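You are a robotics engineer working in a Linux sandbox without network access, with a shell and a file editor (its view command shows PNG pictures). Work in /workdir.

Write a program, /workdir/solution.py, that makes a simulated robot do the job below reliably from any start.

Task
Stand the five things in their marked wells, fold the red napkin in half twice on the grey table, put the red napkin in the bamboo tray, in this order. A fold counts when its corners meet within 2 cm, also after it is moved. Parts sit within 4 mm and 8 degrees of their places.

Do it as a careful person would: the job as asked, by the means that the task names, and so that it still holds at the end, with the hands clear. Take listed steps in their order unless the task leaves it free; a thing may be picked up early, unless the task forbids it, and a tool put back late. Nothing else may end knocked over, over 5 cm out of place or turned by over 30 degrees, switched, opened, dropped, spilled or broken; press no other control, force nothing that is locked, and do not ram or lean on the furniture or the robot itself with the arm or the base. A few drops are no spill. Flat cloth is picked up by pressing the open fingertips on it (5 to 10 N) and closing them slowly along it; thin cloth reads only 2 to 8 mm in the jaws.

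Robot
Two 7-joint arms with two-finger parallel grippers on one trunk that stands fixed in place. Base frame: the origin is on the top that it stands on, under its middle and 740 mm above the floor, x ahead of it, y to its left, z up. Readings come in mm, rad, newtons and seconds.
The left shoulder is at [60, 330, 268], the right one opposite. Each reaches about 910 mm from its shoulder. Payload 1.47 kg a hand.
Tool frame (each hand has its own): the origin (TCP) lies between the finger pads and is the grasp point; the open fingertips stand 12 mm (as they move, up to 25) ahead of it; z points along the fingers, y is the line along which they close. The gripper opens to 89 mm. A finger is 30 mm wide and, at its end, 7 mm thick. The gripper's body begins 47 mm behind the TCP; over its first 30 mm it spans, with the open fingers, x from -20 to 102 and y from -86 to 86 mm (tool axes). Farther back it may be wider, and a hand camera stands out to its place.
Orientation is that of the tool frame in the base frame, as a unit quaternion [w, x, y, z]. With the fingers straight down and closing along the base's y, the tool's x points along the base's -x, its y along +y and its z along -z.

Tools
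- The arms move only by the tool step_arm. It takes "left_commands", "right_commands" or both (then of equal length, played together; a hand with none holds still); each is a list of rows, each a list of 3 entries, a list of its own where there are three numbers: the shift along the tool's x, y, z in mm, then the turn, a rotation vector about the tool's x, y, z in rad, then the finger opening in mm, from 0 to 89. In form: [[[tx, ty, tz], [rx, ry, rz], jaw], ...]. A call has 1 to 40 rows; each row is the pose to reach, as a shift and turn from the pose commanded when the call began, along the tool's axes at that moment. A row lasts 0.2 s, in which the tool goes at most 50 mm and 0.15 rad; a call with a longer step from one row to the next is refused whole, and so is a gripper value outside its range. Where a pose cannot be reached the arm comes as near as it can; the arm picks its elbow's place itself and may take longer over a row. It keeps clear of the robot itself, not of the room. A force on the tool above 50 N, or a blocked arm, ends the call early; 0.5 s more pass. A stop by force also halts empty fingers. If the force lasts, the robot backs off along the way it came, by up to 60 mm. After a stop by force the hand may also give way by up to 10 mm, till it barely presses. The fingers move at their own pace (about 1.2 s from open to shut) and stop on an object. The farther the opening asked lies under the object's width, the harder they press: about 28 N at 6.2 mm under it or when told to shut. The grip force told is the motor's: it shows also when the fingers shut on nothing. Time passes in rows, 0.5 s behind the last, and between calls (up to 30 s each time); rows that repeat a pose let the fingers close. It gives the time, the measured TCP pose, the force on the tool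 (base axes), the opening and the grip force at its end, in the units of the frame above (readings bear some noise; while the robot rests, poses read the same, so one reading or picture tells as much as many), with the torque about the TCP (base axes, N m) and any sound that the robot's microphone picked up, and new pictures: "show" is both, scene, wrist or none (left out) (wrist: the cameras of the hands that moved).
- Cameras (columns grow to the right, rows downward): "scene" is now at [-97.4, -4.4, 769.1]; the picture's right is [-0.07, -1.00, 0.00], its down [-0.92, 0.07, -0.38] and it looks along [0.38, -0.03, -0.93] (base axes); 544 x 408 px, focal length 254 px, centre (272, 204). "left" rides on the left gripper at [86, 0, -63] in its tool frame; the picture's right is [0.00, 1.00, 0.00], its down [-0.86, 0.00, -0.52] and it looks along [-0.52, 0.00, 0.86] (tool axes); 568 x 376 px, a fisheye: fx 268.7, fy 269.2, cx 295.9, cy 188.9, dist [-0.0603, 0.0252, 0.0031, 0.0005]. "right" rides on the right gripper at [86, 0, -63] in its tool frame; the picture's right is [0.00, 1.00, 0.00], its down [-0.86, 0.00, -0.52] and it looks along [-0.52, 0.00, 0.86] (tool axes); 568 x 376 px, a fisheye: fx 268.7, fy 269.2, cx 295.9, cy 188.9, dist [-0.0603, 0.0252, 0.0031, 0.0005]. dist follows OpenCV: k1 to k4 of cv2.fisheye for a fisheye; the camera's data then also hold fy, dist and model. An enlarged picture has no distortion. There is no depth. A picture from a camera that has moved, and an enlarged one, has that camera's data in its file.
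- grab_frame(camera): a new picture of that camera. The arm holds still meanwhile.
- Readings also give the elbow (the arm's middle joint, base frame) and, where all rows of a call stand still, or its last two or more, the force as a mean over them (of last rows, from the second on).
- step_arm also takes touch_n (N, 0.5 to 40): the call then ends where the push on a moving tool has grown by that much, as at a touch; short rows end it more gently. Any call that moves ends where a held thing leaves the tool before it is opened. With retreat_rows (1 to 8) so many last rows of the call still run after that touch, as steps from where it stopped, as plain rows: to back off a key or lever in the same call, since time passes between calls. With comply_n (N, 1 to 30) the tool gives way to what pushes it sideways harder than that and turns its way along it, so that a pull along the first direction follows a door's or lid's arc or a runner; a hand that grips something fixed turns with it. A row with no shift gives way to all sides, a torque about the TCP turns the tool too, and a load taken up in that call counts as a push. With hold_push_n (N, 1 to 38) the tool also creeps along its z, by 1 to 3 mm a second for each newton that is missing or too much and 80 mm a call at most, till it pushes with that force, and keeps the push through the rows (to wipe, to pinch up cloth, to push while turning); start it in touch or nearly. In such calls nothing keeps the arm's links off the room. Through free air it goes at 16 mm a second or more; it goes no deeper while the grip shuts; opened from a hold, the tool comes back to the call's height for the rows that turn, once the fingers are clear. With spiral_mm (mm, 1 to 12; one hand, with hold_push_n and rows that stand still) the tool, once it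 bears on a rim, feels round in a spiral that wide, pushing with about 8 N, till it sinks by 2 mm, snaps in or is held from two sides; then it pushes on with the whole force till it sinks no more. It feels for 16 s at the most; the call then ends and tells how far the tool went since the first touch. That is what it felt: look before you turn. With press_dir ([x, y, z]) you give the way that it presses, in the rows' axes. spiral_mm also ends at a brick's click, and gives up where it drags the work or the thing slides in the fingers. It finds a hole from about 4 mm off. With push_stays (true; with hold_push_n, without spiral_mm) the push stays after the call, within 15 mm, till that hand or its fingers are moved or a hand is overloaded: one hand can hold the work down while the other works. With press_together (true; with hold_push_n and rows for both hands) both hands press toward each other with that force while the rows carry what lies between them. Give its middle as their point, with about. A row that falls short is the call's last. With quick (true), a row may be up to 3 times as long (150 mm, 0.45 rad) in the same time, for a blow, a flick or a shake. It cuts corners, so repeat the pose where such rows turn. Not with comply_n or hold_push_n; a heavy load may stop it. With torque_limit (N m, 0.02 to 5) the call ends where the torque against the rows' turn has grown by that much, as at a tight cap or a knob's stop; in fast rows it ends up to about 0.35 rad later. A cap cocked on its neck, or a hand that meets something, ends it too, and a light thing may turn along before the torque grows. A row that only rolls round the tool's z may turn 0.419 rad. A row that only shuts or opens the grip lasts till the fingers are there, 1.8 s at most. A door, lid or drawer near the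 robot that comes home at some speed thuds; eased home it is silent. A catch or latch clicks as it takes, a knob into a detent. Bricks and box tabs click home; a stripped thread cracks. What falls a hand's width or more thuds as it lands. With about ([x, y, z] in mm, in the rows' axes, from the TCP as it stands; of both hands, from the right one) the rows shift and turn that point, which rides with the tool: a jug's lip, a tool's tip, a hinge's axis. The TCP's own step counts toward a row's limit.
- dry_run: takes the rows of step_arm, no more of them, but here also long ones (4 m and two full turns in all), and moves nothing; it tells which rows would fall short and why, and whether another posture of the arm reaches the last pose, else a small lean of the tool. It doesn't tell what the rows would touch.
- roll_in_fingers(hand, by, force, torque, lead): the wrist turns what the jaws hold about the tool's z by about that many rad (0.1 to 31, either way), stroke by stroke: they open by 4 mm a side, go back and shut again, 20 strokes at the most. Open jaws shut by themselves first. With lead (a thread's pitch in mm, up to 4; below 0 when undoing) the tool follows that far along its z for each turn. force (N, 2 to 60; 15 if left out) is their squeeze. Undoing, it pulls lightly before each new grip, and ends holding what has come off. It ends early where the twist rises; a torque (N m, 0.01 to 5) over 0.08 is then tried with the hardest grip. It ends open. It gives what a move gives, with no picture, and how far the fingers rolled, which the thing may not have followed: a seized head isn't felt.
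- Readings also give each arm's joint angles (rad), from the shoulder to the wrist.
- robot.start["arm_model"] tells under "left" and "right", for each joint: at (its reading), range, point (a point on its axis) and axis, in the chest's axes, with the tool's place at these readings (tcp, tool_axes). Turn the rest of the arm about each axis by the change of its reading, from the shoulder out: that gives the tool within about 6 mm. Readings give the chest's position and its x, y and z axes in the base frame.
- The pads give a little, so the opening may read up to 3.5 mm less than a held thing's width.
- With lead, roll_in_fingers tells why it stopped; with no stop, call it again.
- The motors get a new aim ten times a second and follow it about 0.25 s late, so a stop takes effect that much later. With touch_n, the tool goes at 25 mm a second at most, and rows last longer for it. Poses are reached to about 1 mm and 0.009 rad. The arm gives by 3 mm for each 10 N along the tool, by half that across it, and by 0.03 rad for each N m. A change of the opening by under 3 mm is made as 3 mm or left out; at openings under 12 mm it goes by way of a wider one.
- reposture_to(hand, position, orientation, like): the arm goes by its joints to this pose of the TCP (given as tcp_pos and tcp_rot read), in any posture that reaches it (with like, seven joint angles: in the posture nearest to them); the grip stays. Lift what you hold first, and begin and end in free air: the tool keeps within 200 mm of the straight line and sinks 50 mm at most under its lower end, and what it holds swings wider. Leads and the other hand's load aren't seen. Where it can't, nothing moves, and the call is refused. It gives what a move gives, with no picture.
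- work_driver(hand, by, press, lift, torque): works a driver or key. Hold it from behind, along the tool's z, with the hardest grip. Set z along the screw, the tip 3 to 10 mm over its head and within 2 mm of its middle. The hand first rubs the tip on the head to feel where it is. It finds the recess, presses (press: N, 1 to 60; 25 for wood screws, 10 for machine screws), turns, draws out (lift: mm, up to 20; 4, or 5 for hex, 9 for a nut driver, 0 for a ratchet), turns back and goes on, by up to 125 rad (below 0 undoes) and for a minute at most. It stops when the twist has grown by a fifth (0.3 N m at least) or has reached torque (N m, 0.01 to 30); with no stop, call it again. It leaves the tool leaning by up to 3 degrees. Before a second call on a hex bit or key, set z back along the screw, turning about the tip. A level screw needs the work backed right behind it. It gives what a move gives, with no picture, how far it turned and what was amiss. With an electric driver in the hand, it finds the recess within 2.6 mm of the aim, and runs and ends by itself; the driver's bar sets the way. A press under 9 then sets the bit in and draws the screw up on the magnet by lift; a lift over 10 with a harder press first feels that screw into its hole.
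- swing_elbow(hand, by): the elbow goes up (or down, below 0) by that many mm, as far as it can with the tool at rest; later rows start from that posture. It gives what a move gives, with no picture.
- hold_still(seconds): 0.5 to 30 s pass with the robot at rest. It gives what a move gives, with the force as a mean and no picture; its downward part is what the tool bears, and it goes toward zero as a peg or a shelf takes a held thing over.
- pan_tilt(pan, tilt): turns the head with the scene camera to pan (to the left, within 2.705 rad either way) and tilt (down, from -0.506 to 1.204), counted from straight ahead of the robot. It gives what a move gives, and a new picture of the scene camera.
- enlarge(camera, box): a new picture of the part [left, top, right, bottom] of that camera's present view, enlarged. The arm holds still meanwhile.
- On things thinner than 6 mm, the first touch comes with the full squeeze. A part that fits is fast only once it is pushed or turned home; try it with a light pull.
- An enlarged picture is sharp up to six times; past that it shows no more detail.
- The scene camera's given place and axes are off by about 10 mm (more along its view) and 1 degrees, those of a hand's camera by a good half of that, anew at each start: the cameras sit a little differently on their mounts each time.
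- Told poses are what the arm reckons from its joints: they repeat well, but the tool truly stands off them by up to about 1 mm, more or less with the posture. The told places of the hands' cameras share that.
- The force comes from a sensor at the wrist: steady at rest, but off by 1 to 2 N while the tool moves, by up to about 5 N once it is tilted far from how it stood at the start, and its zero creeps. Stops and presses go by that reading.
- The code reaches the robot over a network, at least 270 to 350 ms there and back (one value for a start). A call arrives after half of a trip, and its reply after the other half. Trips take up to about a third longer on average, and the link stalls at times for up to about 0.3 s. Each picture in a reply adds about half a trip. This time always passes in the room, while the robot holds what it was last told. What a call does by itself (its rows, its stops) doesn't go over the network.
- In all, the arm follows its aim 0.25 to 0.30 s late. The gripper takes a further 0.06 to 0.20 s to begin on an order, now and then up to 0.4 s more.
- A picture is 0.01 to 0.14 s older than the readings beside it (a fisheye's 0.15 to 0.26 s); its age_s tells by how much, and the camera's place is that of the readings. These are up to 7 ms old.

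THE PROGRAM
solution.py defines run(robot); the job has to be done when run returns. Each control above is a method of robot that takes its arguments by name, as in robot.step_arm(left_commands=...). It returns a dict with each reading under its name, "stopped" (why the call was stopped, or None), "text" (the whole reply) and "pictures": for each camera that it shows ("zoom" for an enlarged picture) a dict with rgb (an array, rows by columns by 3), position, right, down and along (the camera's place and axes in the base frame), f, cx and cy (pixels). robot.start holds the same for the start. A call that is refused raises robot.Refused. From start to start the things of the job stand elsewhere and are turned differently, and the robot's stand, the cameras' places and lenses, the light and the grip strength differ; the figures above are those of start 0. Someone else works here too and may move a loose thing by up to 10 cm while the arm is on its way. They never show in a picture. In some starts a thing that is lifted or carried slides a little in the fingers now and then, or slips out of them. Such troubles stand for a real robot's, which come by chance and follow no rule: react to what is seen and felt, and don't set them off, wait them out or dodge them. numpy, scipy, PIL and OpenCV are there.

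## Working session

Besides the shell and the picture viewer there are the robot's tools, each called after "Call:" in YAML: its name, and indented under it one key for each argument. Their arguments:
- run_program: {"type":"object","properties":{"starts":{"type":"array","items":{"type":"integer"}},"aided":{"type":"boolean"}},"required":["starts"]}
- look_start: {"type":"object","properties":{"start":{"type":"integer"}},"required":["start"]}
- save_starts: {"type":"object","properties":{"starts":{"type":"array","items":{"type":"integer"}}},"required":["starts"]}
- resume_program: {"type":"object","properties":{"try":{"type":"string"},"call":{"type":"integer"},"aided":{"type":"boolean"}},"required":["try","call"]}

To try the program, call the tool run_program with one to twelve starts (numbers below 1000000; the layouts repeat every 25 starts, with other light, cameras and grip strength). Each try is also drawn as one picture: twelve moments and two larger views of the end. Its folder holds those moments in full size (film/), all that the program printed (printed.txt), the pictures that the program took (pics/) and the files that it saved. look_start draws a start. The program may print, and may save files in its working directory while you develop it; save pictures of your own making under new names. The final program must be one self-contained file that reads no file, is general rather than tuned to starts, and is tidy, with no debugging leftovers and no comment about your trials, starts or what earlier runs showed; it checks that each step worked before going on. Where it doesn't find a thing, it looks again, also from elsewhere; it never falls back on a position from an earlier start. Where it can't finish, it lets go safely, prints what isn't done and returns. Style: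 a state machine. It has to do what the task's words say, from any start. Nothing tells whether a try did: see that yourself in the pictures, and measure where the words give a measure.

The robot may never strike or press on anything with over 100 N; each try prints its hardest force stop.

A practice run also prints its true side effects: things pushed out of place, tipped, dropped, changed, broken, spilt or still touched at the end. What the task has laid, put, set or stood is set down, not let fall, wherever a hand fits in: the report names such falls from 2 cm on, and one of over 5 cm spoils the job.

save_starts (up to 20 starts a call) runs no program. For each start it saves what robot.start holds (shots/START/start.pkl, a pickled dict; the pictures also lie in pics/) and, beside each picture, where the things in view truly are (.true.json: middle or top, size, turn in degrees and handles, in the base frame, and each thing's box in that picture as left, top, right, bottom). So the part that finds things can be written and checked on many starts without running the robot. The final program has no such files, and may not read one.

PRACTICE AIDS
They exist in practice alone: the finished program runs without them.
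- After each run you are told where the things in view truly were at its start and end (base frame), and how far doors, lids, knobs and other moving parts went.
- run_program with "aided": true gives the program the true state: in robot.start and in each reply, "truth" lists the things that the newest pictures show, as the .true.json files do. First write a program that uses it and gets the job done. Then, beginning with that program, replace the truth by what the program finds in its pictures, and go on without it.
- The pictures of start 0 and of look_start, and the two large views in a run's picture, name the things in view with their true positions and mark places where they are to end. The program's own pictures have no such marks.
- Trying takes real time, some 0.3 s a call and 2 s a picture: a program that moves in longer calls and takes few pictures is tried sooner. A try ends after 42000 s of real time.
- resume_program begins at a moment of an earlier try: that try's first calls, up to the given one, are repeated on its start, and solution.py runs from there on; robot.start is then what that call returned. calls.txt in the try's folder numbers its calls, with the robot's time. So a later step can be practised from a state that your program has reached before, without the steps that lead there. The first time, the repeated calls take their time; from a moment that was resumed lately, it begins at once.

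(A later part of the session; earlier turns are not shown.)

Call:
run_program:
  starts: [95,96,97,98,99,100,101,102,103,104,105,106]
  aided: false

```text
start 95: the program ran to its end; ended at 964 s after 423 calls; force stops 0; side effects: none; picture: runs/067_start95/film.png
truly, at the start (base frame, mm): salt shaker middle [306.0, -185.0, 32.0], turned 112.0 degrees; pepper shaker middle [398.0, -426.0, 32.0], turned -72.0 degrees; oil cruet middle [379.0, -371.0, 38.0], turned 89.0 degrees; toothpick case middle [196.0, -367.0, 36.0], turned 56.0 degrees; water cup middle [298.0, -290.0, 36.0], turned 143.0 degrees; red napkin middle [281.0, -30.0, 17.0], its own corners [[264.0, -87.0, 1.0], [178.0, -21.0, 21.0], [260.0, 77.0, 1.0], [402.0, -99.0, 3.0]], 30% lying open; grey table top [153.0, -15.0, 0.0], turned -90.0 degrees; taste tray top [340.0, 270.0, 5.0], turned 90.0 degrees; hand grip middle [286.0, -560.0, 6.0], turned 90.0 degrees; seed catcher middle [285.0, -655.0, 10.0], turned 90.0 degrees; cap nut middle [195.0, -555.0, 9.0], turned -90.0 degrees; juice cup middle [285.0, -745.0, 20.0], turned 90.0 degrees; crossbar middle [205.0, -685.0, 9.0], turned 90.0 degrees; star nut middle [148.0, -675.0, 9.0], turned -90.0 degrees
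truly, at the end (base frame, mm): salt shaker middle [188.0, 170.0, 37.0], turned 112.0 degrees; pepper shaker middle [189.0, 217.0, 37.0], turned -25.0 degrees; oil cruet middle [189.0, 265.0, 43.0], turned 104.0 degrees; toothpick case middle [189.0, 310.0, 41.0], turned 106.0 degrees; water cup middle [187.0, 361.0, 41.0], turned 166.0 degrees; red napkin middle [339.0, 255.0, 7.0], its own corners [[417.0, 336.0, 8.0], [417.0, 331.0, 10.0], [419.0, 332.0, 6.0], [420.0, 330.0, 6.0]], 26% lying open; grey table top [153.0, -15.0, 0.0], turned -90.0 degrees; taste tray top [340.0, 270.0, 5.0], turned 90.0 degrees; red mailer left inner wall middle [344.0, 624.0, 2.0], turned to 0.0 degrees (shut 90.0, open 0.0); red mailer left wall top middle [344.0, 657.0, 2.0], turned to 0.0 degrees (shut 90.0, open 0.0); red mailer left outer wall middle [344.0, 691.0, 2.0], turned to -0.0 degrees (shut 90.0, open 0.0); red mailer left front ear middle [426.0, 702.0, 2.0], turned to -0.0 degrees (shut 90.0, open 0.0); sea salt tin middle [300.0, 525.0, 9.0], turned 176.0 degrees; red mailer left back ear middle [263.0, 702.0, 2.0], turned to 0.0 degrees (shut 90.0, open 0.0); red mailer middle [344.0, 810.0, 2.0], turned 90.0 degrees; red mailer front wall middle [427.0, 810.0, 2.0], turned to 0.0 degrees (shut 90.0, open 0.0)
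truly, parts that move: red mailer left inner wall turns from 90 (shut) to 0 (open) degrees: 0 at the start, 0 to 0 on the way, 0 at the end; red mailer left front ear turns from 90 (shut) to 0 (open) degrees: -0 at the start, -0 to -0 on the way, -0 at the end; red mailer left lid wing turns from 90 (shut) to 0 (open) degrees: 0 at the start, 0 to 0 on the way, 0 at the end; red mailer back wall turns from 90 (shut) to 0 (open) degrees: -0 at the start, -0 to -0 on the way, -0 at the end; red mailer lid turns from 90 (shut) to 0 (open) degrees: -0 at the start, -0 to -0 on the way, -0 at the end; red mailer left wall top turns from 90 (shut) to 0 (open) degrees: 0 at the start, 0 to 0 on the way, 0 at the end; red mailer left outer wall turns from 90 (shut) to 0 (open) degrees: -0 at the start, -0 to -0 on the way, -0 at the end; red mailer left back ear turns from 90 (shut) to 0 (open) degrees: 0 at the start, 0 to 0 on the way, 0 at the end
The job is done.

start 96: the program ran to its end; ended at 1055 s after 472 calls; force stops 0; side effects: none; picture: runs/067_start96/film.png
truly, at the start (base frame, mm): salt shaker middle [322.0, -293.0, 32.0], turned 150.0 degrees; pepper shaker middle [229.0, -239.0, 32.0], turned 137.0 degrees; oil cruet middle [405.0, -195.0, 38.0], turned -89.0 degrees; toothpick case middle [341.0, -353.0, 36.0], turned -69.0 degrees; water cup middle [246.0, -393.0, 36.0], turned -153.0 degrees; red napkin middle [229.0, -37.0, 17.0], its own corners [[213.0, -80.0, 1.0], [125.0, -11.0, 14.0], [199.0, 67.0, 1.0], [368.0, -92.0, 5.0]], 31% lying open; grey table top [153.0, -15.0, 0.0], turned -90.0 degrees; taste tray top [341.0, 270.0, 5.0], turned 90.0 degrees; hand grip middle [285.0, -560.0, 6.0], turned 90.0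 degrees; seed catcher middle [285.0, -655.0, 10.0], turned 90.0 degrees; cap nut middle [195.0, -555.0, 9.0], turned -90.0 degrees; juice cup middle [285.0, -745.0, 20.0], turned 90.0 degrees; crossbar middle [205.0, -685.0, 9.0], turned 90.0 degrees; bamboo tray middle [301.0, 270.0, 10.0], turned 90.0 degrees
truly, at the end (base frame, mm): salt shaker middle [189.0, 170.0, 37.0], turned 174.0 degrees; pepper shaker middle [189.0, 216.0, 37.0], turned 132.0 degrees; oil cruet middle [188.0, 264.0, 43.0], turned -139.0 degrees; toothpick case middle [189.0, 309.0, 41.0], turned -49.0 degrees; water cup middle [189.0, 361.0, 41.0], turned -104.0 degrees; red napkin middle [339.0, 249.0, 8.0], its own corners [[424.0, 171.0, 14.0], [414.0, 170.0, 12.0], [421.0, 181.0, 6.0], [418.0, 173.0, 11.0]], 27% lying open; grey table top [153.0, -15.0, 0.0], turned -90.0 degrees; taste tray top [341.0, 270.0, 5.0], turned 90.0 degrees; red mailer left inner wall middle [345.0, 624.0, 2.0], turned to 0.0 degrees (shut 90.0, open 0.0); red mailer left wall top middle [345.0, 657.0, 2.0], turned to 0.0 degrees (shut 90.0, open 0.0); red mailer left outer wall middle [345.0, 691.0, 2.0], turned to -0.0 degrees (shut 90.0, open 0.0); red mailer left front ear middle [426.0, 702.0, 2.0], turned to -0.0 degrees (shut 90.0, open 0.0); sea salt tin middle [301.0, 525.0, 9.0], turned 176.0 degrees; red mailer left back ear middle [263.0, 702.0, 2.0], turned to 0.0 degrees (shut 90.0, open 0.0); red mailer middle [345.0, 810.0, 2.0], turned 90.0 degrees; red mailer front wall middle [427.0, 810.0, 2.0], turned to 0.0 degrees (shut 90.0, open 0.0)
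truly, parts that move: red mailer left wall top turns from 90 (shut) to 0 (open) degrees: 0 at the start, 0 to 0 on the way, 0 at the end; red mailer left inner wall turns from 90 (shut) to 0 (open) degrees: 0 at the start, 0 to 0 on the way, 0 at the end; red mailer left outer wall turns from 90 (shut) to 0 (open) degrees: -0 at the start, -0 to -0 on the way, -0 at the end; red mailer left front ear turns from 90 (shut) to 0 (open) degrees: -0 at the start, -0 to -0 on the way, -0 at the end; red mailer front wall turns from 90 (shut) to 0 (open) degrees: 0 at the start, 0 to 0 on the way, 0 at the end; red mailer left lid wing turns from 90 (shut) to 0 (open) degrees: 0 at the start, 0 to 0 on the way, 0 at the end; red mailer left back ear turns from 90 (shut) to 0 (open) degrees: 0 at the start, 0 to 0 on the way, 0 at the end
Trouble: stopped in row 5 (right hand): the held thing left the tool; the commanded pose is now the measured one
The job is done.

start 97: the program ran to its end; ended at 869 s after 382 calls; force stops 0; side effects: none; picture: runs/067_start97/film.png
truly, at the start (base frame, mm): salt shaker middle [382.0, -375.0, 32.0], turned 167.0 degrees; pepper shaker middle [157.0, -276.0, 32.0], turned -29.0 degrees; oil cruet middle [449.0, -217.0, 38.0], turned -58.0 degrees; toothpick case middle [206.0, -353.0, 36.0], turned -6.0 degrees; water cup middle [317.0, -279.0, 36.0], turned -120.0 degrees; red napkin middle [314.0, -10.0, 18.0], its own corners [[270.0, -63.0, 5.0], [202.0, -6.0, 20.0], [284.0, 93.0, 1.0], [478.0, -70.0, 2.0]], 38% lying open; grey table top [153.0, -15.0, 0.0], turned -90.0 degrees; taste tray top [340.0, 270.0, 5.0], turned 90.0 degrees; spacer tube middle [85.0, -705.0, 53.0], turned 90.0 degrees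; press spindle middle [85.0, -650.0, 49.0], turned 90.0 degrees; spacer tube middle [85.0, -755.0, 53.0], turned 90.0 degrees; crossbar middle [205.0, -685.0, 9.0], turned 90.0 degrees; juice cup middle [285.0, -745.0, 20.0], turned 90.0 degrees; seed catcher middle [285.0, -655.0, 10.0], turned 90.0 degrees; star nut middle [148.0, -675.0, 9.0], turned -90.0 degrees; star nut middle [148.0, -750.0, 9.0], turned -90.0 degrees
truly, at the end (base frame, mm): salt shaker middle [190.0, 168.0, 37.0], turned -153.0 degrees; pepper shaker middle [190.0, 212.0, 37.0], turned -81.0 degrees; oil cruet middle [189.0, 260.0, 43.0], turned -44.0 degrees; toothpick case middle [189.0, 305.0, 41.0], turned 36.0 degrees; water cup middle [188.0, 356.0, 41.0], turned -99.0 degrees; red napkin middle [339.0, 244.0, 7.0], its own corners [[422.0, 168.0, 7.0], [421.0, 165.0, 7.0], [416.0, 166.0, 8.0], [422.0, 168.0, 6.0]], 26% lying open; grey table top [153.0, -15.0, 0.0], turned -90.0 degrees; taste tray top [341.0, 268.0, 5.0], turned 90.0 degrees; red mailer left inner wall middle [344.0, 624.0, 2.0], turned to 0.0 degrees (shut 90.0, open 0.0); red mailer left wall top middle [344.0, 657.0, 2.0], turned to 0.0 degrees (shut 90.0, open 0.0); red mailer left outer wall middle [344.0, 691.0, 2.0], turned to -0.0 degrees (shut 90.0, open 0.0); red mailer left front ear middle [426.0, 702.0, 2.0], turned to -0.0 degrees (shut 90.0, open 0.0); sea salt tin middle [300.0, 525.0, 9.0], turned 176.0 degrees; red mailer left back ear middle [263.0, 702.0, 2.0], turned to 0.0 degrees (shut 90.0, open 0.0); red mailer middle [344.0, 810.0, 2.0], turned 90.0 degrees; red mailer front wall middle [427.0, 810.0, 2.0], turned to 0.0 degrees (shut 90.0, open 0.0)
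truly, parts that move: red mailer left wall top turns from 90 (shut) to 0 (open) degrees: 0 at the start, 0 to 0 on the way, 0 at the end; red mailer left inner wall turns from 90 (shut) to 0 (open) degrees: 0 at the start, 0 to 0 on the way, 0 at the end; red mailer left outer wall turns from 90 (shut) to 0 (open) degrees: -0 at the start, -0 to -0 on the way, -0 at the end; red mailer left front ear turns from 90 (shut) to 0 (open) degrees: -0 at the start, -0 to -0 on the way, -0 at the end; red mailer front wall turns from 90 (shut) to 0 (open) degrees: 0 at the start, 0 to 0 on the way, 0 at the end; red mailer left lid wing turns from 90 (shut) to 0 (open) degrees: 0 at the start, 0 to 0 on the way, 0 at the end; red mailer left back ear turns from 90 (shut) to 0 (open) degrees: 0 at the start, 0 to 0 on the way, 0 at the end
The job is done.

start 98: the program ran to its end; ended at 884 s after 377 calls; force stops 0; side effects: none; picture: runs/067_start98/film.png
truly, at the start (base frame, mm): salt shaker middle [388.0, -197.0, 32.0], turned -1.0 degrees; pepper shaker middle [444.0, -192.0, 32.0], turned -49.0 degrees; oil cruet middle [370.0, -269.0, 38.0], turned 144.0 degrees; toothpick case middle [215.0, -290.0, 36.0], turned -39.0 degrees; water cup middle [330.0, -355.0, 36.0], turned 57.0 degrees; red napkin middle [315.0, -28.0, 17.0], its own corners [[278.0, -77.0, 9.0], [198.0, -43.0, 15.0], [246.0, 83.0, 1.0], [485.0, -54.0, 1.0]], 38% lying open; grey table top [154.0, 35.0, 0.0], turned -90.0 degrees; taste tray top [341.0, 320.0, 5.0], turned 90.0 degrees; bamboo tray middle [301.0, 320.0, 10.0], turned 90.0 degrees; hand grip middle [285.0, -510.0, 6.0], turned 90.0 degrees; cap nut middle [195.0, -505.0, 9.0], turned -90.0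 degrees
truly, at the end (base frame, mm): salt shaker middle [190.0, 220.0, 37.0], turned 6.0 degrees; pepper shaker middle [190.0, 266.0, 37.0], turned -92.0 degrees; oil cruet middle [191.0, 314.0, 43.0], turned 160.0 degrees; toothpick case middle [190.0, 360.0, 41.0], turned -23.0 degrees; water cup middle [190.0, 410.0, 41.0], turned 93.0 degrees; red napkin middle [341.0, 298.0, 8.0], its own corners [[423.0, 217.0, 10.0], [409.0, 213.0, 10.0], [424.0, 226.0, 7.0], [424.0, 217.0, 9.0]], 25% lying open; grey table top [154.0, 35.0, 0.0], turned -90.0 degrees; taste tray top [341.0, 320.0, 5.0], turned 90.0 degrees; red mailer left inner wall middle [345.0, 674.0, 2.0], turned to 0.0 degrees (shut 90.0, open 0.0); sea salt tin middle [301.0, 575.0, 9.0], turned 176.0 degrees; red mailer left wall top middle [345.0, 707.0, 2.0], turned to 0.0 degrees (shut 90.0, open 0.0); red mailer left outer wall middle [345.0, 741.0, 2.0], turned to -0.0 degrees (shut 90.0, open 0.0); red mailer left front ear middle [426.0, 752.0, 2.0], turned to -0.0 degrees (shut 90.0, open 0.0); red mailer left back ear middle [263.0, 752.0, 2.0], turned to 0.0 degrees (shut 90.0, open 0.0); red mailer left lid wing middle [180.0, 761.0, 2.0], turned to 0.0 degrees (shut 90.0, open 0.0); red mailer middle [345.0, 860.0, 2.0], turned 90.0 degrees
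truly, parts that move: red mailer left inner wall turns from 90 (shut) to 0 (open) degrees: 0 at the start, 0 to 0 on the way, 0 at the end; red mailer left outer wall turns from 90 (shut) to 0 (open) degrees: -0 at the start, -0 to -0 on the way, -0 at the end; red mailer left front ear turns from 90 (shut) to 0 (open) degrees: -0 at the start, -0 to -0 on the way, -0 at the end; red mailer front wall turns from 90 (shut) to 0 (open) degrees: 0 at the start, 0 to 0 on the way, 0 at the end; red mailer lid turns from 90 (shut) to 0 (open) degrees: -0 at the start, -0 to -0 on the way, -0 at the end; red mailer left wall top turns from 90 (shut) to 0 (open) degrees: 0 at the start, 0 to 0 on the way, 0 at the end; red mailer left back ear turns from 90 (shut) to 0 (open) degrees: 0 at the start, 0 to 0 on the way, 0 at the end; red mailer left lid wing turns from 90 (shut) to 0 (open) degrees: 0 at the start, 0 to 0 on the way, 0 at the end
The job is done.

start 99: the program ran to its end; ended at 950 s after 439 calls; force stops 0; side effects: none; picture: runs/067_start99/film.png
truly, at the start (base frame, mm): salt shaker middle [414.0, -227.0, 32.0], turned -57.0 degrees; pepper shaker middle [397.0, -310.0, 32.0], turned 37.0 degrees; oil cruet middle [292.0, -273.0, 38.0], turned 5.0 degrees; toothpick case middle [402.0, -386.0, 36.0], turned 120.0 degrees; water cup middle [280.0, -375.0, 36.0], turned 63.0 degrees; red napkin middle [247.0, -83.0, 17.0], its own corners [[207.0, -115.0, 1.0], [141.0, -62.0, 20.0], [229.0, 50.0, 1.0], [355.0, -157.0, 1.0]], 36% lying open; grey table top [153.0, -15.0, 0.0], turned -90.0 degrees; taste tray top [341.0, 270.0, 5.0], turned 90.0 degrees; hand grip middle [285.0, -560.0, 6.0], turned 90.0 degrees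; cap nut middle [195.0, -555.0, 9.0], turned -90.0 degrees; bamboo tray middle [301.0, 270.0, 10.0], turned 90.0 degrees; seed catcher middle [285.0, -655.0, 10.0], turned 90.0 degrees; washer middle [85.0, -551.0, 17.0], turned 90.0 degrees
truly, at the end (base frame, mm): salt shaker middle [189.0, 170.0, 37.0], turned -76.0 degrees; pepper shaker middle [188.0, 217.0, 37.0], turned 64.0 degrees; oil cruet middle [189.0, 265.0, 43.0], turned 33.0 degrees; toothpick case middle [189.0, 310.0, 41.0], turned 161.0 degrees; water cup middle [189.0, 360.0, 41.0], turned 112.0 degrees; red napkin middle [337.0, 247.0, 8.0], its own corners [[418.0, 168.0, 13.0], [420.0, 178.0, 6.0], [423.0, 174.0, 7.0], [421.0, 174.0, 8.0]], 27% lying open; grey table top [153.0, -15.0, 0.0], turned -90.0 degrees; taste tray top [341.0, 270.0, 5.0], turned 90.0 degrees; red mailer left inner wall middle [345.0, 624.0, 2.0], turned to 0.0 degrees (shut 90.0, open 0.0); red mailer left wall top middle [345.0, 657.0, 2.0], turned to 0.0 degrees (shut 90.0, open 0.0); red mailer left outer wall middle [345.0, 691.0, 2.0], turned to -0.0 degrees (shut 90.0, open 0.0); red mailer left front ear middle [426.0, 702.0, 2.0], turned to -0.0 degrees (shut 90.0, open 0.0); sea salt tin middle [301.0, 525.0, 9.0], turned 176.0 degrees; red mailer left back ear middle [263.0, 702.0, 2.0], turned to 0.0 degrees (shut 90.0, open 0.0); red mailer middle [345.0, 810.0, 2.0], turned 90.0 degrees; red mailer front wall middle [427.0, 810.0, 2.0], turned to 0.0 degrees (shut 90.0, open 0.0)
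truly, parts that move: red mailer left inner wall turns from 90 (shut) to 0 (open) degrees: 0 at the start, 0 to 0 on the way, 0 at the end; red mailer left wall top turns from 90 (shut) to 0 (open) degrees: 0 at the start, 0 to 0 on the way, 0 at the end; red mailer left outer wall turns from 90 (shut) to 0 (open) degrees: -0 at the start, -0 to -0 on the way, -0 at the end; red mailer left front ear turns from 90 (shut) to 0 (open) degrees: -0 at the start, -0 to -0 on the way, -0 at the end; red mailer left back ear turns from 90 (shut) to 0 (open) degrees: 0 at the start, 0 to 0 on the way, 0 at the end; red mailer front wall turns from 90 (shut) to 0 (open) degrees: 0 at the start, 0 to 0 on the way, 0 at the end
Trouble: stopped in row 5 (right hand): the held thing left the tool; the commanded pose is now the measured one
The job is done.

start 100: the program ran to its end; ended at 886 s after 381 calls; force stops 0; side effects: none; picture: runs/067_start100/film.png
truly, at the start (base frame, mm): salt shaker middle [89.0, -233.0, 32.0], turned -155.0 degrees; pepper shaker middle [356.0, -372.0, 32.0], turned -31.0 degrees; oil cruet middle [430.0, -299.0, 38.0], turned -31.0 degrees; toothpick case middle [225.0, -190.0, 36.0], turned 85.0 degrees; water cup middle [337.0, -213.0, 36.0], turned -119.0 degrees; red napkin middle [321.0, -45.0, 18.0], its own corners [[302.0, -93.0, 1.0], [224.0, -34.0, 17.0], [289.0, 75.0, 1.0], [430.0, -140.0, 3.0]], 32% lying open; grey table top [153.0, -15.0, 0.0], turned -90.0 degrees; taste tray top [341.0, 270.0, 5.0], turned 90.0 degrees; hand grip middle [285.0, -560.0, 6.0], turned 90.0 degrees; bamboo tray middle [301.0, 270.0, 10.0], turned 90.0 degrees; cap nut middle [195.0, -555.0, 9.0], turned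 -90.0 degrees; seed catcher middle [285.0, -655.0, 10.0], turned 90.0 degrees
truly, at the end (base frame, mm): salt shaker middle [188.0, 171.0, 37.0], turned 82.0 degrees; pepper shaker middle [189.0, 217.0, 37.0], turned 9.0 degrees; oil cruet middle [188.0, 263.0, 43.0], turned -28.0 degrees; toothpick case middle [189.0, 310.0, 41.0], turned 59.0 degrees; water cup middle [188.0, 361.0, 41.0], turned -111.0 degrees; red napkin middle [337.0, 249.0, 8.0], its own corners [[425.0, 177.0, 8.0], [412.0, 171.0, 10.0], [419.0, 175.0, 6.0], [416.0, 169.0, 8.0]], 27% lying open; grey table top [153.0, -15.0, 0.0], turned -90.0 degrees; taste tray top [341.0, 270.0, 5.0], turned 90.0 degrees; red mailer left wall top middle [345.0, 657.0, 2.0], turned to 0.0 degrees (shut 90.0, open 0.0); red mailer left inner wall middle [345.0, 624.0, 2.0], turned to 0.0 degrees (shut 90.0, open 0.0); red mailer left outer wall middle [345.0, 691.0, 2.0], turned to -0.0 degrees (shut 90.0, open 0.0); red mailer left front ear middle [426.0, 702.0, 2.0], turned to -0.0 degrees (shut 90.0, open 0.0); sea salt tin middle [301.0, 525.0, 9.0], turned 176.0 degrees; red mailer left back ear middle [263.0, 702.0, 2.0], turned to 0.0 degrees (shut 90.0, open 0.0); red mailer middle [345.0, 810.0, 2.0], turned 90.0 degrees; red mailer front wall middle [427.0, 810.0, 2.0], turned to 0.0 degrees (shut 90.0, open 0.0)
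truly, parts that move: red mailer left inner wall turns from 90 (shut) to 0 (open) degrees: 0 at the start, 0 to 0 on the way, 0 at the end; red mailer left front ear turns from 90 (shut) to 0 (open) degrees: -0 at the start, -0 to -0 on the way, -0 at the end; red mailer left lid wing turns from 90 (shut) to 0 (open) degrees: 0 at the start, 0 to 0 on the way, 0 at the end; red mailer back wall turns from 90 (shut) to 0 (open) degrees: -0 at the start, -0 to -0 on the way, -0 at the end; red mailer lid turns from 90 (shut) to 0 (open) degrees: -0 at the start, -0 to -0 on the way, -0 at the end; red mailer tuck flap turns from 90 (shut) to 0 (open) degrees: -0 at the start, -0 to -0 on the way, -0 at the end; red mailer left wall top turns from 90 (shut) to 0 (open) degrees: 0 at the start, 0 to 0 on the way, 0 at the end; red mailer left outer wall turns from 90 (shut) to 0 (open) degrees: -0 at the start, -0 to -0 on the way, -0 at the end
The job is done.

start 101: the program ran to its end; ended at 1000 s after 437 calls; force stops 0; side effects: none; picture: runs/067_start101/film.png
truly, at the start (base frame, mm): salt shaker middle [380.0, -248.0, 32.0], turned -126.0 degrees; pepper shaker middle [379.0, -371.0, 32.0], turned 136.0 degrees; oil cruet middle [308.0, -409.0, 38.0], turned -138.0 degrees; toothpick case middle [303.0, -322.0, 36.0], turned -84.0 degrees; water cup middle [202.0, -228.0, 36.0], turned -104.0 degrees; red napkin middle [281.0, -71.0, 18.0], its own corners [[257.0, -121.0, 1.0], [161.0, -75.0, 22.0], [219.0, 52.0, 1.0], [417.0, -102.0, 1.0]], 37% lying open; grey table top [153.0, -15.0, 0.0], turned -90.0 degrees; taste tray top [340.0, 270.0, 5.0], turned 90.0 degrees; hand grip middle [286.0, -560.0, 6.0], turned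 90.0 degrees; bamboo tray middle [300.0, 270.0, 10.0], turned 90.0 degrees; cap nut middle [195.0, -555.0, 9.0], turned -90.0 degrees; seed catcher middle [285.0, -655.0, 10.0], turned 90.0 degrees
truly, at the end (base frame, mm): salt shaker middle [190.0, 168.0, 37.0], turned -109.0 degrees; pepper shaker middle [188.0, 216.0, 37.0], turned 175.0 degrees; oil cruet middle [189.0, 263.0, 43.0], turned -89.0 degrees; toothpick case middle [189.0, 307.0, 41.0], turned -134.0 degrees; water cup middle [188.0, 359.0, 41.0], turned -110.0 degrees; red napkin middle [342.0, 245.0, 7.0], its own corners [[427.0, 165.0, 8.0], [415.0, 163.0, 9.0], [427.0, 173.0, 6.0], [425.0, 172.0, 6.0]], 27% lying open; grey table top [153.0, -15.0, 0.0], turned -90.0 degrees; taste tray top [341.0, 270.0, 5.0], turned 90.0 degrees; red mailer left inner wall middle [344.0, 624.0, 2.0], turned to 0.0 degrees (shut 90.0, open 0.0); red mailer left wall top middle [344.0, 657.0, 2.0], turned to 0.0 degrees (shut 90.0, open 0.0); red mailer left outer wall middle [344.0, 691.0, 2.0], turned to -0.0 degrees (shut 90.0, open 0.0); red mailer left front ear middle [426.0, 702.0, 2.0], turned to -0.0 degrees (shut 90.0, open 0.0); sea salt tin middle [300.0, 525.0, 9.0], turned 176.0 degrees; red mailer left back ear middle [263.0, 702.0, 2.0], turned to 0.0 degrees (shut 90.0, open 0.0); red mailer middle [344.0, 810.0, 2.0], turned 90.0 degrees; red mailer front wall middle [427.0, 810.0, 2.0], turned to 0.0 degrees (shut 90.0, open 0.0)
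truly, parts that move: red mailer left inner wall turns from 90 (shut) to 0 (open) degrees: 0 at the start, 0 to 0 on the way, 0 at the end; red mailer left front ear turns from 90 (shut) to 0 (open) degrees: -0 at the start, -0 to -0 on the way, -0 at the end; red mailer left lid wing turns from 90 (shut) to 0 (open) degrees: 0 at the start, 0 to 0 on the way, 0 at the end; red mailer back wall turns from 90 (shut) to 0 (open) degrees: -0 at the start, -0 to -0 on the way, -0 at the end; red mailer lid turns from 90 (shut) to 0 (open) degrees: -0 at the start, -0 to -0 on the way, -0 at the end; red mailer right outer wall turns from 90 (shut) to 0 (open) degrees: -0 at the start, -0 to -0 on the way, -0 at the end; red mailer left wall top turns from 90 (shut) to 0 (open) degrees: 0 at the start, 0 to 0 on the way, 0 at the end; red mailer left outer wall turns from 90 (shut) to 0 (open) degrees: -0 at the start, -0 to -0 on the way, -0 at the end
Trouble: the napkin is not where it was seen
The job is done.

start 102: the program ran to its end; ended at 846 s after 360 calls; force stops 0; side effects: none; picture: runs/067_start102/film.png
truly, at the start (base frame, mm): salt shaker middle [345.0, -422.0, 32.0], turned -141.0 degrees; pepper shaker middle [369.0, -235.0, 32.0], turned -122.0 degrees; oil cruet middle [199.0, -296.0, 38.0], turned 159.0 degrees; toothpick case middle [265.0, -324.0, 36.0], turned 90.0 degrees; water cup middle [337.0, -334.0, 36.0], turned 65.0 degrees; red napkin middle [306.0, -74.0, 18.0], its own corners [[309.0, -138.0, 1.0], [192.0, -49.0, 37.0], [224.0, 13.0, 1.0], [421.0, -91.0, 1.0]], 32% lying open; grey table top [153.0, -15.0, 0.0], turned -90.0 degrees; taste tray top [340.0, 270.0, 5.0], turned 90.0 degrees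; hand grip middle [286.0, -560.0, 6.0], turned 90.0 degrees; seed catcher middle [285.0, -655.0, 10.0], turned 90.0 degrees; cap nut middle [195.0, -555.0, 9.0], turned -90.0 degrees; crossbar middle [205.0, -685.0, 9.0], turned 90.0 degrees; juice cup middle [285.0, -745.0, 20.0], turned 90.0 degrees; washer middle [85.0, -551.0, 17.0], turned 90.0 degrees; star nut middle [148.0, -675.0, 9.0], turned -90.0 degrees; press spindle middle [85.0, -650.0, 49.0], turned 90.0 degrees
truly, at the end (base frame, mm): salt shaker middle [189.0, 169.0, 37.0], turned -92.0 degrees; pepper shaker middle [189.0, 216.0, 37.0], turned -107.0 degrees; oil cruet middle [189.0, 264.0, 43.0], turned 169.0 degrees; toothpick case middle [189.0, 310.0, 41.0], turned 145.0 degrees; water cup middle [189.0, 360.0, 41.0], turned 97.0 degrees; red napkin middle [341.0, 245.0, 7.0], its own corners [[428.0, 168.0, 8.0], [416.0, 167.0, 11.0], [425.0, 171.0, 6.0], [422.0, 168.0, 6.0]], 26% lying open; grey table top [153.0, -15.0, 0.0], turned -90.0 degrees; taste tray top [341.0, 270.0, 5.0], turned 90.0 degrees; red mailer left inner wall middle [344.0, 624.0, 2.0], turned to 0.0 degrees (shut 90.0, open 0.0); red mailer left wall top middle [344.0, 657.0, 2.0], turned to 0.0 degrees (shut 90.0, open 0.0); red mailer left outer wall middle [344.0, 691.0, 2.0], turned to -0.0 degrees (shut 90.0, open 0.0); red mailer left front ear middle [426.0, 702.0, 2.0], turned to -0.0 degrees (shut 90.0, open 0.0); sea salt tin middle [300.0, 525.0, 9.0], turned 176.0 degrees; red mailer left back ear middle [263.0, 702.0, 2.0], turned to 0.0 degrees (shut 90.0, open 0.0); red mailer middle [344.0, 810.0, 2.0], turned 90.0 degrees; red mailer front wall middle [427.0, 810.0, 2.0], turned to 0.0 degrees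 (shut 90.0, open 0.0)
truly, parts that move: red mailer left inner wall turns from 90 (shut) to 0 (open) degrees: 0 at the start, 0 to 0 on the way, 0 at the end; red mailer left wall top turns from 90 (shut) to 0 (open) degrees: 0 at the start, 0 to 0 on the way, 0 at the end; red mailer left outer wall turns from 90 (shut) to 0 (open) degrees: -0 at the start, -0 to -0 on the way, -0 at the end; red mailer left front ear turns from 90 (shut) to 0 (open) degrees: -0 at the start, -0 to -0 on the way, -0 at the end; red mailer front wall turns from 90 (shut) to 0 (open) degrees: 0 at the start, 0 to 0 on the way, 0 at the end; red mailer left lid wing turns from 90 (shut) to 0 (open) degrees: 0 at the start, 0 to 0 on the way, 0 at the end; red mailer left back ear turns from 90 (shut) to 0 (open) degrees: 0 at the start, 0 to 0 on the way, 0 at the end
The job is done.

start 103: the program ran to its end; ended at 1108 s after 471 calls; force stops 0; side effects: none; picture: runs/067_start103/film.png
truly, at the start (base frame, mm): salt shaker middle [305.0, -242.0, 32.0], turned -105.0 degrees; pepper shaker middle [420.0, -136.0, 32.0], turned -98.0 degrees; oil cruet middle [434.0, -238.0, 38.0], turned -70.0 degrees; toothpick case middle [164.0, -179.0, 36.0], turned 111.0 degrees; water cup middle [248.0, -344.0, 36.0], turned -140.0 degrees; red napkin middle [308.0, -49.0, 18.0], its own corners [[294.0, -97.0, 1.0], [199.0, -58.0, 10.0], [226.0, 35.0, 1.0], [438.0, -57.0, 1.0]], 32% lying open; grey table top [154.0, 35.0, 0.0], turned -90.0 degrees; taste tray top [341.0, 320.0, 5.0], turned 90.0 degrees; bamboo tray middle [301.0, 320.0, 10.0], turned 90.0 degrees; hand grip middle [285.0, -510.0, 6.0], turned 90.0 degrees
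truly, at the end (base frame, mm): salt shaker middle [190.0, 219.0, 37.0], turned -94.0 degrees; pepper shaker middle [189.0, 267.0, 37.0], turned -95.0 degrees; oil cruet middle [189.0, 314.0, 43.0], turned -53.0 degrees; toothpick case middle [189.0, 360.0, 41.0], turned 86.0 degrees; water cup middle [188.0, 411.0, 41.0], turned -104.0 degrees; red napkin middle [335.0, 297.0, 8.0], its own corners [[408.0, 217.0, 12.0], [416.0, 223.0, 16.0], [417.0, 222.0, 9.0], [411.0, 224.0, 7.0]], 27% lying open; grey table top [154.0, 35.0, 0.0], turned -90.0 degrees; taste tray top [341.0, 320.0, 5.0], turned 90.0 degrees; red mailer left inner wall middle [345.0, 674.0, 2.0], turned to 0.0 degrees (shut 90.0, open 0.0); sea salt tin middle [301.0, 575.0, 9.0], turned 176.0 degrees; red mailer left wall top middle [345.0, 707.0, 2.0], turned to 0.0 degrees (shut 90.0, open 0.0); red mailer left outer wall middle [345.0, 741.0, 2.0], turned to -0.0 degrees (shut 90.0, open 0.0); red mailer left front ear middle [426.0, 752.0, 2.0], turned to -0.0 degrees (shut 90.0, open 0.0); red mailer left back ear middle [263.0, 752.0, 2.0], turned to 0.0 degrees (shut 90.0, open 0.0); red mailer left lid wing middle [180.0, 761.0, 2.0], turned to 0.0 degrees (shut 90.0, open 0.0); red mailer middle [345.0, 860.0, 2.0], turned 90.0 degrees
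truly, parts that move: red mailer left inner wall turns from 90 (shut) to 0 (open) degrees: 0 at the start, 0 to 0 on the way, 0 at the end; red mailer left wall top turns from 90 (shut) to 0 (open) degrees: 0 at the start, 0 to 0 on the way, 0 at the end; red mailer left outer wall turns from 90 (shut) to 0 (open) degrees: -0 at the start, -0 to -0 on the way, -0 at the end; red mailer left front ear turns from 90 (shut) to 0 (open) degrees: -0 at the start, -0 to -0 on the way, -0 at the end; red mailer front wall turns from 90 (shut) to 0 (open) degrees: 0 at the start, 0 to 0 on the way, 0 at the end; red mailer lid turns from 90 (shut) to 0 (open) degrees: -0 at the start, -0 to -0 on the way, -0 at the end; red mailer left back ear turns from 90 (shut) to 0 (open) degrees: 0 at the start, 0 to 0 on the way, 0 at the end; red mailer left lid wing turns from 90 (shut) to 0 (open) degrees: 0 at the start, 0 to 0 on the way, 0 at the end
The job is done.

start 104: the program ran to its end; ended at 1053 s after 451 calls; force stops 0; side effects: none; picture: runs/067_start104/film.png
truly, at the start (base frame, mm): salt shaker middle [196.0, -393.0, 32.0], turned -167.0 degrees; pepper shaker middle [302.0, -407.0, 32.0], turned 54.0 degrees; oil cruet middle [305.0, -344.0, 38.0], turned 80.0 degrees; toothpick case middle [472.0, -392.0, 36.0], turned -77.0 degrees; water cup middle [267.0, -251.0, 36.0], turned -92.0 degrees; red napkin middle [316.0, -94.0, 19.0], its own corners [[304.0, -132.0, 1.0], [221.0, -126.0, 17.0], [270.0, 28.0, 1.0], [414.0, -113.0, 1.0]], 33% lying open; grey table top [153.0, -15.0, 0.0], turned -90.0 degrees; taste tray top [341.0, 270.0, 5.0], turned 90.0 degrees; spacer tube middle [85.0, -705.0, 53.0], turned 90.0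 degrees; spacer tube middle [85.0, -755.0, 53.0], turned 90.0 degrees; press spindle middle [85.0, -650.0, 49.0], turned 90.0 degrees; star nut middle [148.0, -750.0, 9.0], turned -90.0 degrees; star nut middle [148.0, -675.0, 9.0], turned -90.0 degrees; peg holder middle [85.0, -655.0, 15.0], turned 90.0 degrees; washer middle [85.0, -597.0, 17.0], turned 90.0 degrees; crossbar middle [205.0, -685.0, 9.0], turned 90.0 degrees
truly, at the end (base frame, mm): salt shaker middle [188.0, 170.0, 37.0], turned -110.0 degrees; pepper shaker middle [187.0, 217.0, 37.0], turned 104.0 degrees; oil cruet middle [189.0, 265.0, 43.0], turned 115.0 degrees; toothpick case middle [188.0, 310.0, 41.0], turned -38.0 degrees; water cup middle [188.0, 361.0, 41.0], turned -82.0 degrees; red napkin middle [337.0, 246.0, 7.0], its own corners [[426.0, 172.0, 7.0], [415.0, 173.0, 9.0], [422.0, 178.0, 6.0], [420.0, 174.0, 6.0]], 27% lying open; grey table top [153.0, -15.0, 0.0], turned -90.0 degrees; taste tray top [340.0, 270.0, 5.0], turned 90.0 degrees; red mailer left inner wall middle [345.0, 624.0, 2.0], turned to 0.0 degrees (shut 90.0, open 0.0); red mailer left wall top middle [345.0, 657.0, 2.0], turned to 0.0 degrees (shut 90.0, open 0.0); red mailer left outer wall middle [345.0, 691.0, 2.0], turned to -0.0 degrees (shut 90.0, open 0.0); red mailer left front ear middle [426.0, 702.0, 2.0], turned to -0.0 degrees (shut 90.0, open 0.0); sea salt tin middle [301.0, 525.0, 9.0], turned 176.0 degrees; red mailer left back ear middle [263.0, 702.0, 2.0], turned to 0.0 degrees (shut 90.0, open 0.0); red mailer middle [345.0, 810.0, 2.0], turned 90.0 degrees; red mailer front wall middle [427.0, 810.0, 2.0], turned to 0.0 degrees (shut 90.0, open 0.0)
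truly, parts that move: red mailer left inner wall turns from 90 (shut) to 0 (open) degrees: 0 at the start, 0 to 0 on the way, 0 at the end; red mailer left front ear turns from 90 (shut) to 0 (open) degrees: -0 at the start, -0 to -0 on the way, -0 at the end; red mailer left lid wing turns from 90 (shut) to 0 (open) degrees: 0 at the start, 0 to 0 on the way, 0 at the end; red mailer back wall turns from 90 (shut) to 0 (open) degrees: -0 at the start, -0 to -0 on the way, -0 at the end; red mailer lid turns from 90 (shut) to 0 (open) degrees: -0 at the start, -0 to -0 on the way, -0 at the end; red mailer right outer wall turns from 90 (shut) to 0 (open) degrees: -0 at the start, -0 to -0 on the way, -0 at the end; red mailer left wall top turns from 90 (shut) to 0 (open) degrees: 0 at the start, 0 to 0 on the way, 0 at the end; red mailer left outer wall turns from 90 (shut) to 0 (open) degrees: -0 at the start, -0 to -0 on the way, -0 at the end
The job is done.

start 105: the program ran to its end; ended at 1881 s after 858 calls; force stops 0; side effects: none; picture: runs/067_start105/film.png
truly, at the start (base frame, mm): salt shaker middle [387.0, -272.0, 32.0], turned 15.0 degrees; pepper shaker middle [179.0, -304.0, 32.0], turned 64.0 degrees; oil cruet middle [314.0, -231.0, 38.0], turned -174.0 degrees; toothpick case middle [444.0, -383.0, 36.0], turned 26.0 degrees; water cup middle [285.0, -350.0, 36.0], turned -155.0 degrees; red napkin middle [239.0, -18.0, 18.0], its own corners [[216.0, -39.0, 1.0], [161.0, 62.0, 30.0], [245.0, 92.0, 1.0], [302.0, -74.0, 1.0]], 28% lying open; grey table top [154.0, 35.0, 0.0], turned -90.0 degrees; taste tray top [341.0, 320.0, 5.0], turned 90.0 degrees; hand grip middle [285.0, -510.0, 6.0], turned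 90.0 degrees; cap nut middle [195.0, -505.0, 9.0], turned -90.0 degrees; seed catcher middle [285.0, -605.0, 10.0], turned 90.0 degrees; bamboo tray middle [301.0, 320.0, 10.0], turned 90.0 degrees
truly, at the end (base frame, mm): salt shaker middle [191.0, 217.0, 37.0], turned -165.0 degrees; pepper shaker middle [191.0, 264.0, 37.0], turned 62.0 degrees; oil cruet middle [190.0, 311.0, 43.0], turned 96.0 degrees; toothpick case middle [190.0, 356.0, 41.0], turned 63.0 degrees; water cup middle [190.0, 408.0, 41.0], turned -118.0 degrees; red napkin middle [315.0, -68.0, 3.0], its own corners [[143.0, 87.0, 1.0], [472.0, 95.0, 3.0], [464.0, -211.0, 23.0], [169.0, -196.0, 1.0]], 89% lying open; grey table top [154.0, 35.0, 0.0], turned -90.0 degrees; taste tray top [342.0, 318.0, 5.0], turned 90.0 degrees; red mailer left inner wall middle [345.0, 674.0, 2.0], turned to 0.0 degrees (shut 90.0, open 0.0); sea salt tin middle [301.0, 575.0, 9.0], turned 176.0 degrees; red mailer left wall top middle [345.0, 707.0, 2.0], turned to 0.0 degrees (shut 90.0, open 0.0); red mailer left outer wall middle [345.0, 741.0, 2.0], turned to -0.0 degrees (shut 90.0, open 0.0); red mailer left front ear middle [426.0, 752.0, 2.0], turned to -0.0 degrees (shut 90.0, open 0.0); red mailer left back ear middle [263.0, 752.0, 2.0], turned to 0.0 degrees (shut 90.0, open 0.0); red mailer left lid wing middle [180.0, 761.0, 2.0], turned to 0.0 degrees (shut 90.0, open 0.0); red mailer middle [345.0, 860.0, 2.0], turned 90.0 degrees
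truly, parts that move: red mailer left inner wall turns from 90 (shut) to 0 (open) degrees: 0 at the start, 0 to 0 on the way, 0 at the end; red mailer left wall top turns from 90 (shut) to 0 (open) degrees: 0 at the start, 0 to 0 on the way, 0 at the end; red mailer left outer wall turns from 90 (shut) to 0 (open) degrees: -0 at the start, -0 to -0 on the way, -0 at the end; red mailer left front ear turns from 90 (shut) to 0 (open) degrees: -0 at the start, -0 to -0 on the way, -0 at the end; red mailer front wall turns from 90 (shut) to 0 (open) degrees: 0 at the start, 0 to 0 on the way, 0 at the end; red mailer lid turns from 90 (shut) to 0 (open) degrees: -0 at the start, -0 to -0 on the way, -0 at the end; red mailer left back ear turns from 90 (shut) to 0 (open) degrees: 0 at the start, 0 to 0 on the way, 0 at the end; red mailer left lid wing turns from 90 (shut) to 0 (open) degrees: 0 at the start, 0 to 0 on the way, 0 at the end
Trouble: the toothpick case has slid in the fingers
Trouble: stopped in row 5 (right hand): the held thing left the tool; the commanded pose is now the measured one
Trouble: an elbow would meet the wall
Trouble: an elbow would meet the wall
Trouble: stopped in row 5 (right hand): the held thing left the tool; the commanded pose is now the measured one
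Not done: the napkin is not folded twice; the napkin is not in the tray.

start 106: the program ran to its end; ended at 844 s after 359 calls; force stops 0; side effects: none; picture: runs/067_start106/film.png
truly, at the start (base frame, mm): salt shaker middle [256.0, -214.0, 32.0], turned -48.0 degrees; pepper shaker middle [241.0, -385.0, 32.0], turned 180.0 degrees; oil cruet middle [483.0, -285.0, 38.0], turned -176.0 degrees; toothpick case middle [355.0, -371.0, 36.0], turned 91.0 degrees; water cup middle [357.0, -280.0, 36.0], turned -101.0 degrees; red napkin middle [279.0, -53.0, 17.0], its own corners [[253.0, -73.0, 1.0], [168.0, -18.0, 22.0], [262.0, 68.0, 1.0], [386.0, -140.0, 1.0]], 35% lying open; grey table top [153.0, -15.0, 0.0], turned -90.0 degrees; taste tray top [340.0, 270.0, 5.0], turned 90.0 degrees; hand grip middle [286.0, -560.0, 6.0], turned 90.0 degrees; bamboo tray middle [300.0, 270.0, 10.0], turned 90.0 degrees; cap nut middle [195.0, -555.0, 9.0], turned -90.0 degrees; seed catcher middle [285.0, -655.0, 10.0], turned 90.0 degrees
truly, at the end (base frame, mm): salt shaker middle [188.0, 171.0, 37.0], turned -48.0 degrees; pepper shaker middle [189.0, 217.0, 37.0], turned -131.0 degrees; oil cruet middle [189.0, 266.0, 43.0], turned -152.0 degrees; toothpick case middle [189.0, 309.0, 41.0], turned 130.0 degrees; water cup middle [189.0, 361.0, 41.0], turned -80.0 degrees; red napkin middle [338.0, 246.0, 7.0], its own corners [[423.0, 169.0, 7.0], [417.0, 170.0, 9.0], [422.0, 172.0, 6.0], [419.0, 170.0, 6.0]], 27% lying open; grey table top [153.0, -15.0, 0.0], turned -90.0 degrees; taste tray top [341.0, 270.0, 5.0], turned 90.0 degrees; red mailer left inner wall middle [344.0, 624.0, 2.0], turned to 0.0 degrees (shut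 90.0, open 0.0); red mailer left wall top middle [344.0, 657.0, 2.0], turned to 0.0 degrees (shut 90.0, open 0.0); red mailer left outer wall middle [344.0, 691.0, 2.0], turned to -0.0 degrees (shut 90.0, open 0.0); red mailer left front ear middle [426.0, 702.0, 2.0], turned to -0.0 degrees (shut 90.0, open 0.0); sea salt tin middle [300.0, 525.0, 9.0], turned 176.0 degrees; red mailer left back ear middle [263.0, 702.0, 2.0], turned to 0.0 degrees (shut 90.0, open 0.0); red mailer middle [344.0, 810.0, 2.0], turned 90.0 degrees; red mailer front wall middle [427.0, 810.0, 2.0], turned to 0.0 degrees (shut 90.0, open 0.0)
truly, parts that move: red mailer left inner wall turns from 90 (shut) to 0 (open) degrees: 0 at the start, 0 to 0 on the way, 0 at the end; red mailer left wall top turns from 90 (shut) to 0 (open) degrees: 0 at the start, 0 to 0 on the way, 0 at the end; red mailer left outer wall turns from 90 (shut) to 0 (open) degrees: -0 at the start, -0 to -0 on the way, -0 at the end; red mailer left front ear turns from 90 (shut) to 0 (open) degrees: -0 at the start, -0 to -0 on the way, -0 at the end; red mailer left back ear turns from 90 (shut) to 0 (open) degrees: 0 at the start, 0 to 0 on the way, 0 at the end; red mailer front wall turns from 90 (shut) to 0 (open) degrees: 0 at the start, 0 to 0 on the way, 0 at the end
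The job is done.
```

```bash
cd /workdir; cp solution.py pics/solution_067.py; cp -r src src_v9; python3 - <<'EOF'
import numpy as np
C={95:[[417,336,8],[417,331,10],[419,332,6],[420,330,6]],96:[[424,171,14],[414,170,12],[421,181,6],[418,173,11]],97:[[422,168,7],[421,165,7],[416,166,8],[422,168,6]],98:[[423,217,10],[409,213,10],[424,226,7],[424,217,9]],99:[[418,168,13],[420,178,6],[423,174,7],[421,174,8]],100:[[425,177,8],[412,171,10],[419,175,6],[416,169,8]],101:[[427,165,8],[415,163,9],[427,173,6],[425,172,6]],102:[[428,168,8],[416,167,11],[425,171,6],[422,168,6]],103:[[408,217,12],[416,223,16],[417,222,9],[411,224,7]],104:[[426,172,7],[415,173,9],[422,178,6],[420,174,6]],106:[[423,169,7],[417,170,9],[422,172,6],[419,170,6]]}
for s,c in C.items():
    c=np.array(c,float); D=np.linalg.norm(c[:,None]-c,axis=-1); print(s,D.max().round(1),np.unravel_index(D.argmax(),D.shape))
print(D.round(1))
EOF
ls runs/067_start98 runs/067_start98/film; ls runs/067_start105/pics | wc -l; cat runs/067_start105/printed.txt; head -5 runs/067_start105/calls.txt
```

```text
95 7.0 (np.int64(0), np.int64(3))
96 14.4 (np.int64(1), np.int64(2))
97 6.6 (np.int64(2), np.int64(3))
98 20.1 (np.int64(1), np.int64(2))
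99 12.4 (np.int64(0), np.int64(1))
100 14.5 (np.int64(0), np.int64(1))
101 15.9 (np.int64(1), np.int64(2))
102 12.4 (np.int64(0), np.int64(1))
103 10.8 (np.int64(0), np.int64(1))
104 11.2 (np.int64(0), np.int64(1))
106 6.4 (np.int64(0), np.int64(1))
[[0.  6.4 3.3 4.2]
 [6.4 0.  6.2 3.6]
 [3.3 6.2 0.  3.6]
 [4.2 3.6 3.6 0. ]]
runs/067_start98:
calls.txt
film
film.png
pics
printed.txt
solution.py

runs/067_start98/film:
00_0s.png
01_40s.png
02_69s.png
03_108s.png
04_165s.png
05_209s.png
06_298s.png
07_377s.png
08_519s.png
09_712s.png
10_791s.png
11_884s.png
350
Trouble: the toothpick case has slid in the fingers
Trouble: stopped in row 5 (right hand): the held thing left the tool; the commanded pose is now the measured one
Trouble: an elbow would meet the wall
Trouble: an elbow would meet the wall
Trouble: stopped in row 5 (right hand): the held thing left the tool; the commanded pose is now the measured one
Not done: the napkin is not folded twice; the napkin is not in the tray.
1 1.8 s reposture_to
2 4.8 s step_arm
3 6.2 s hold_still
4 6.6 s grab_frame
5 12.4 s reposture_to
```

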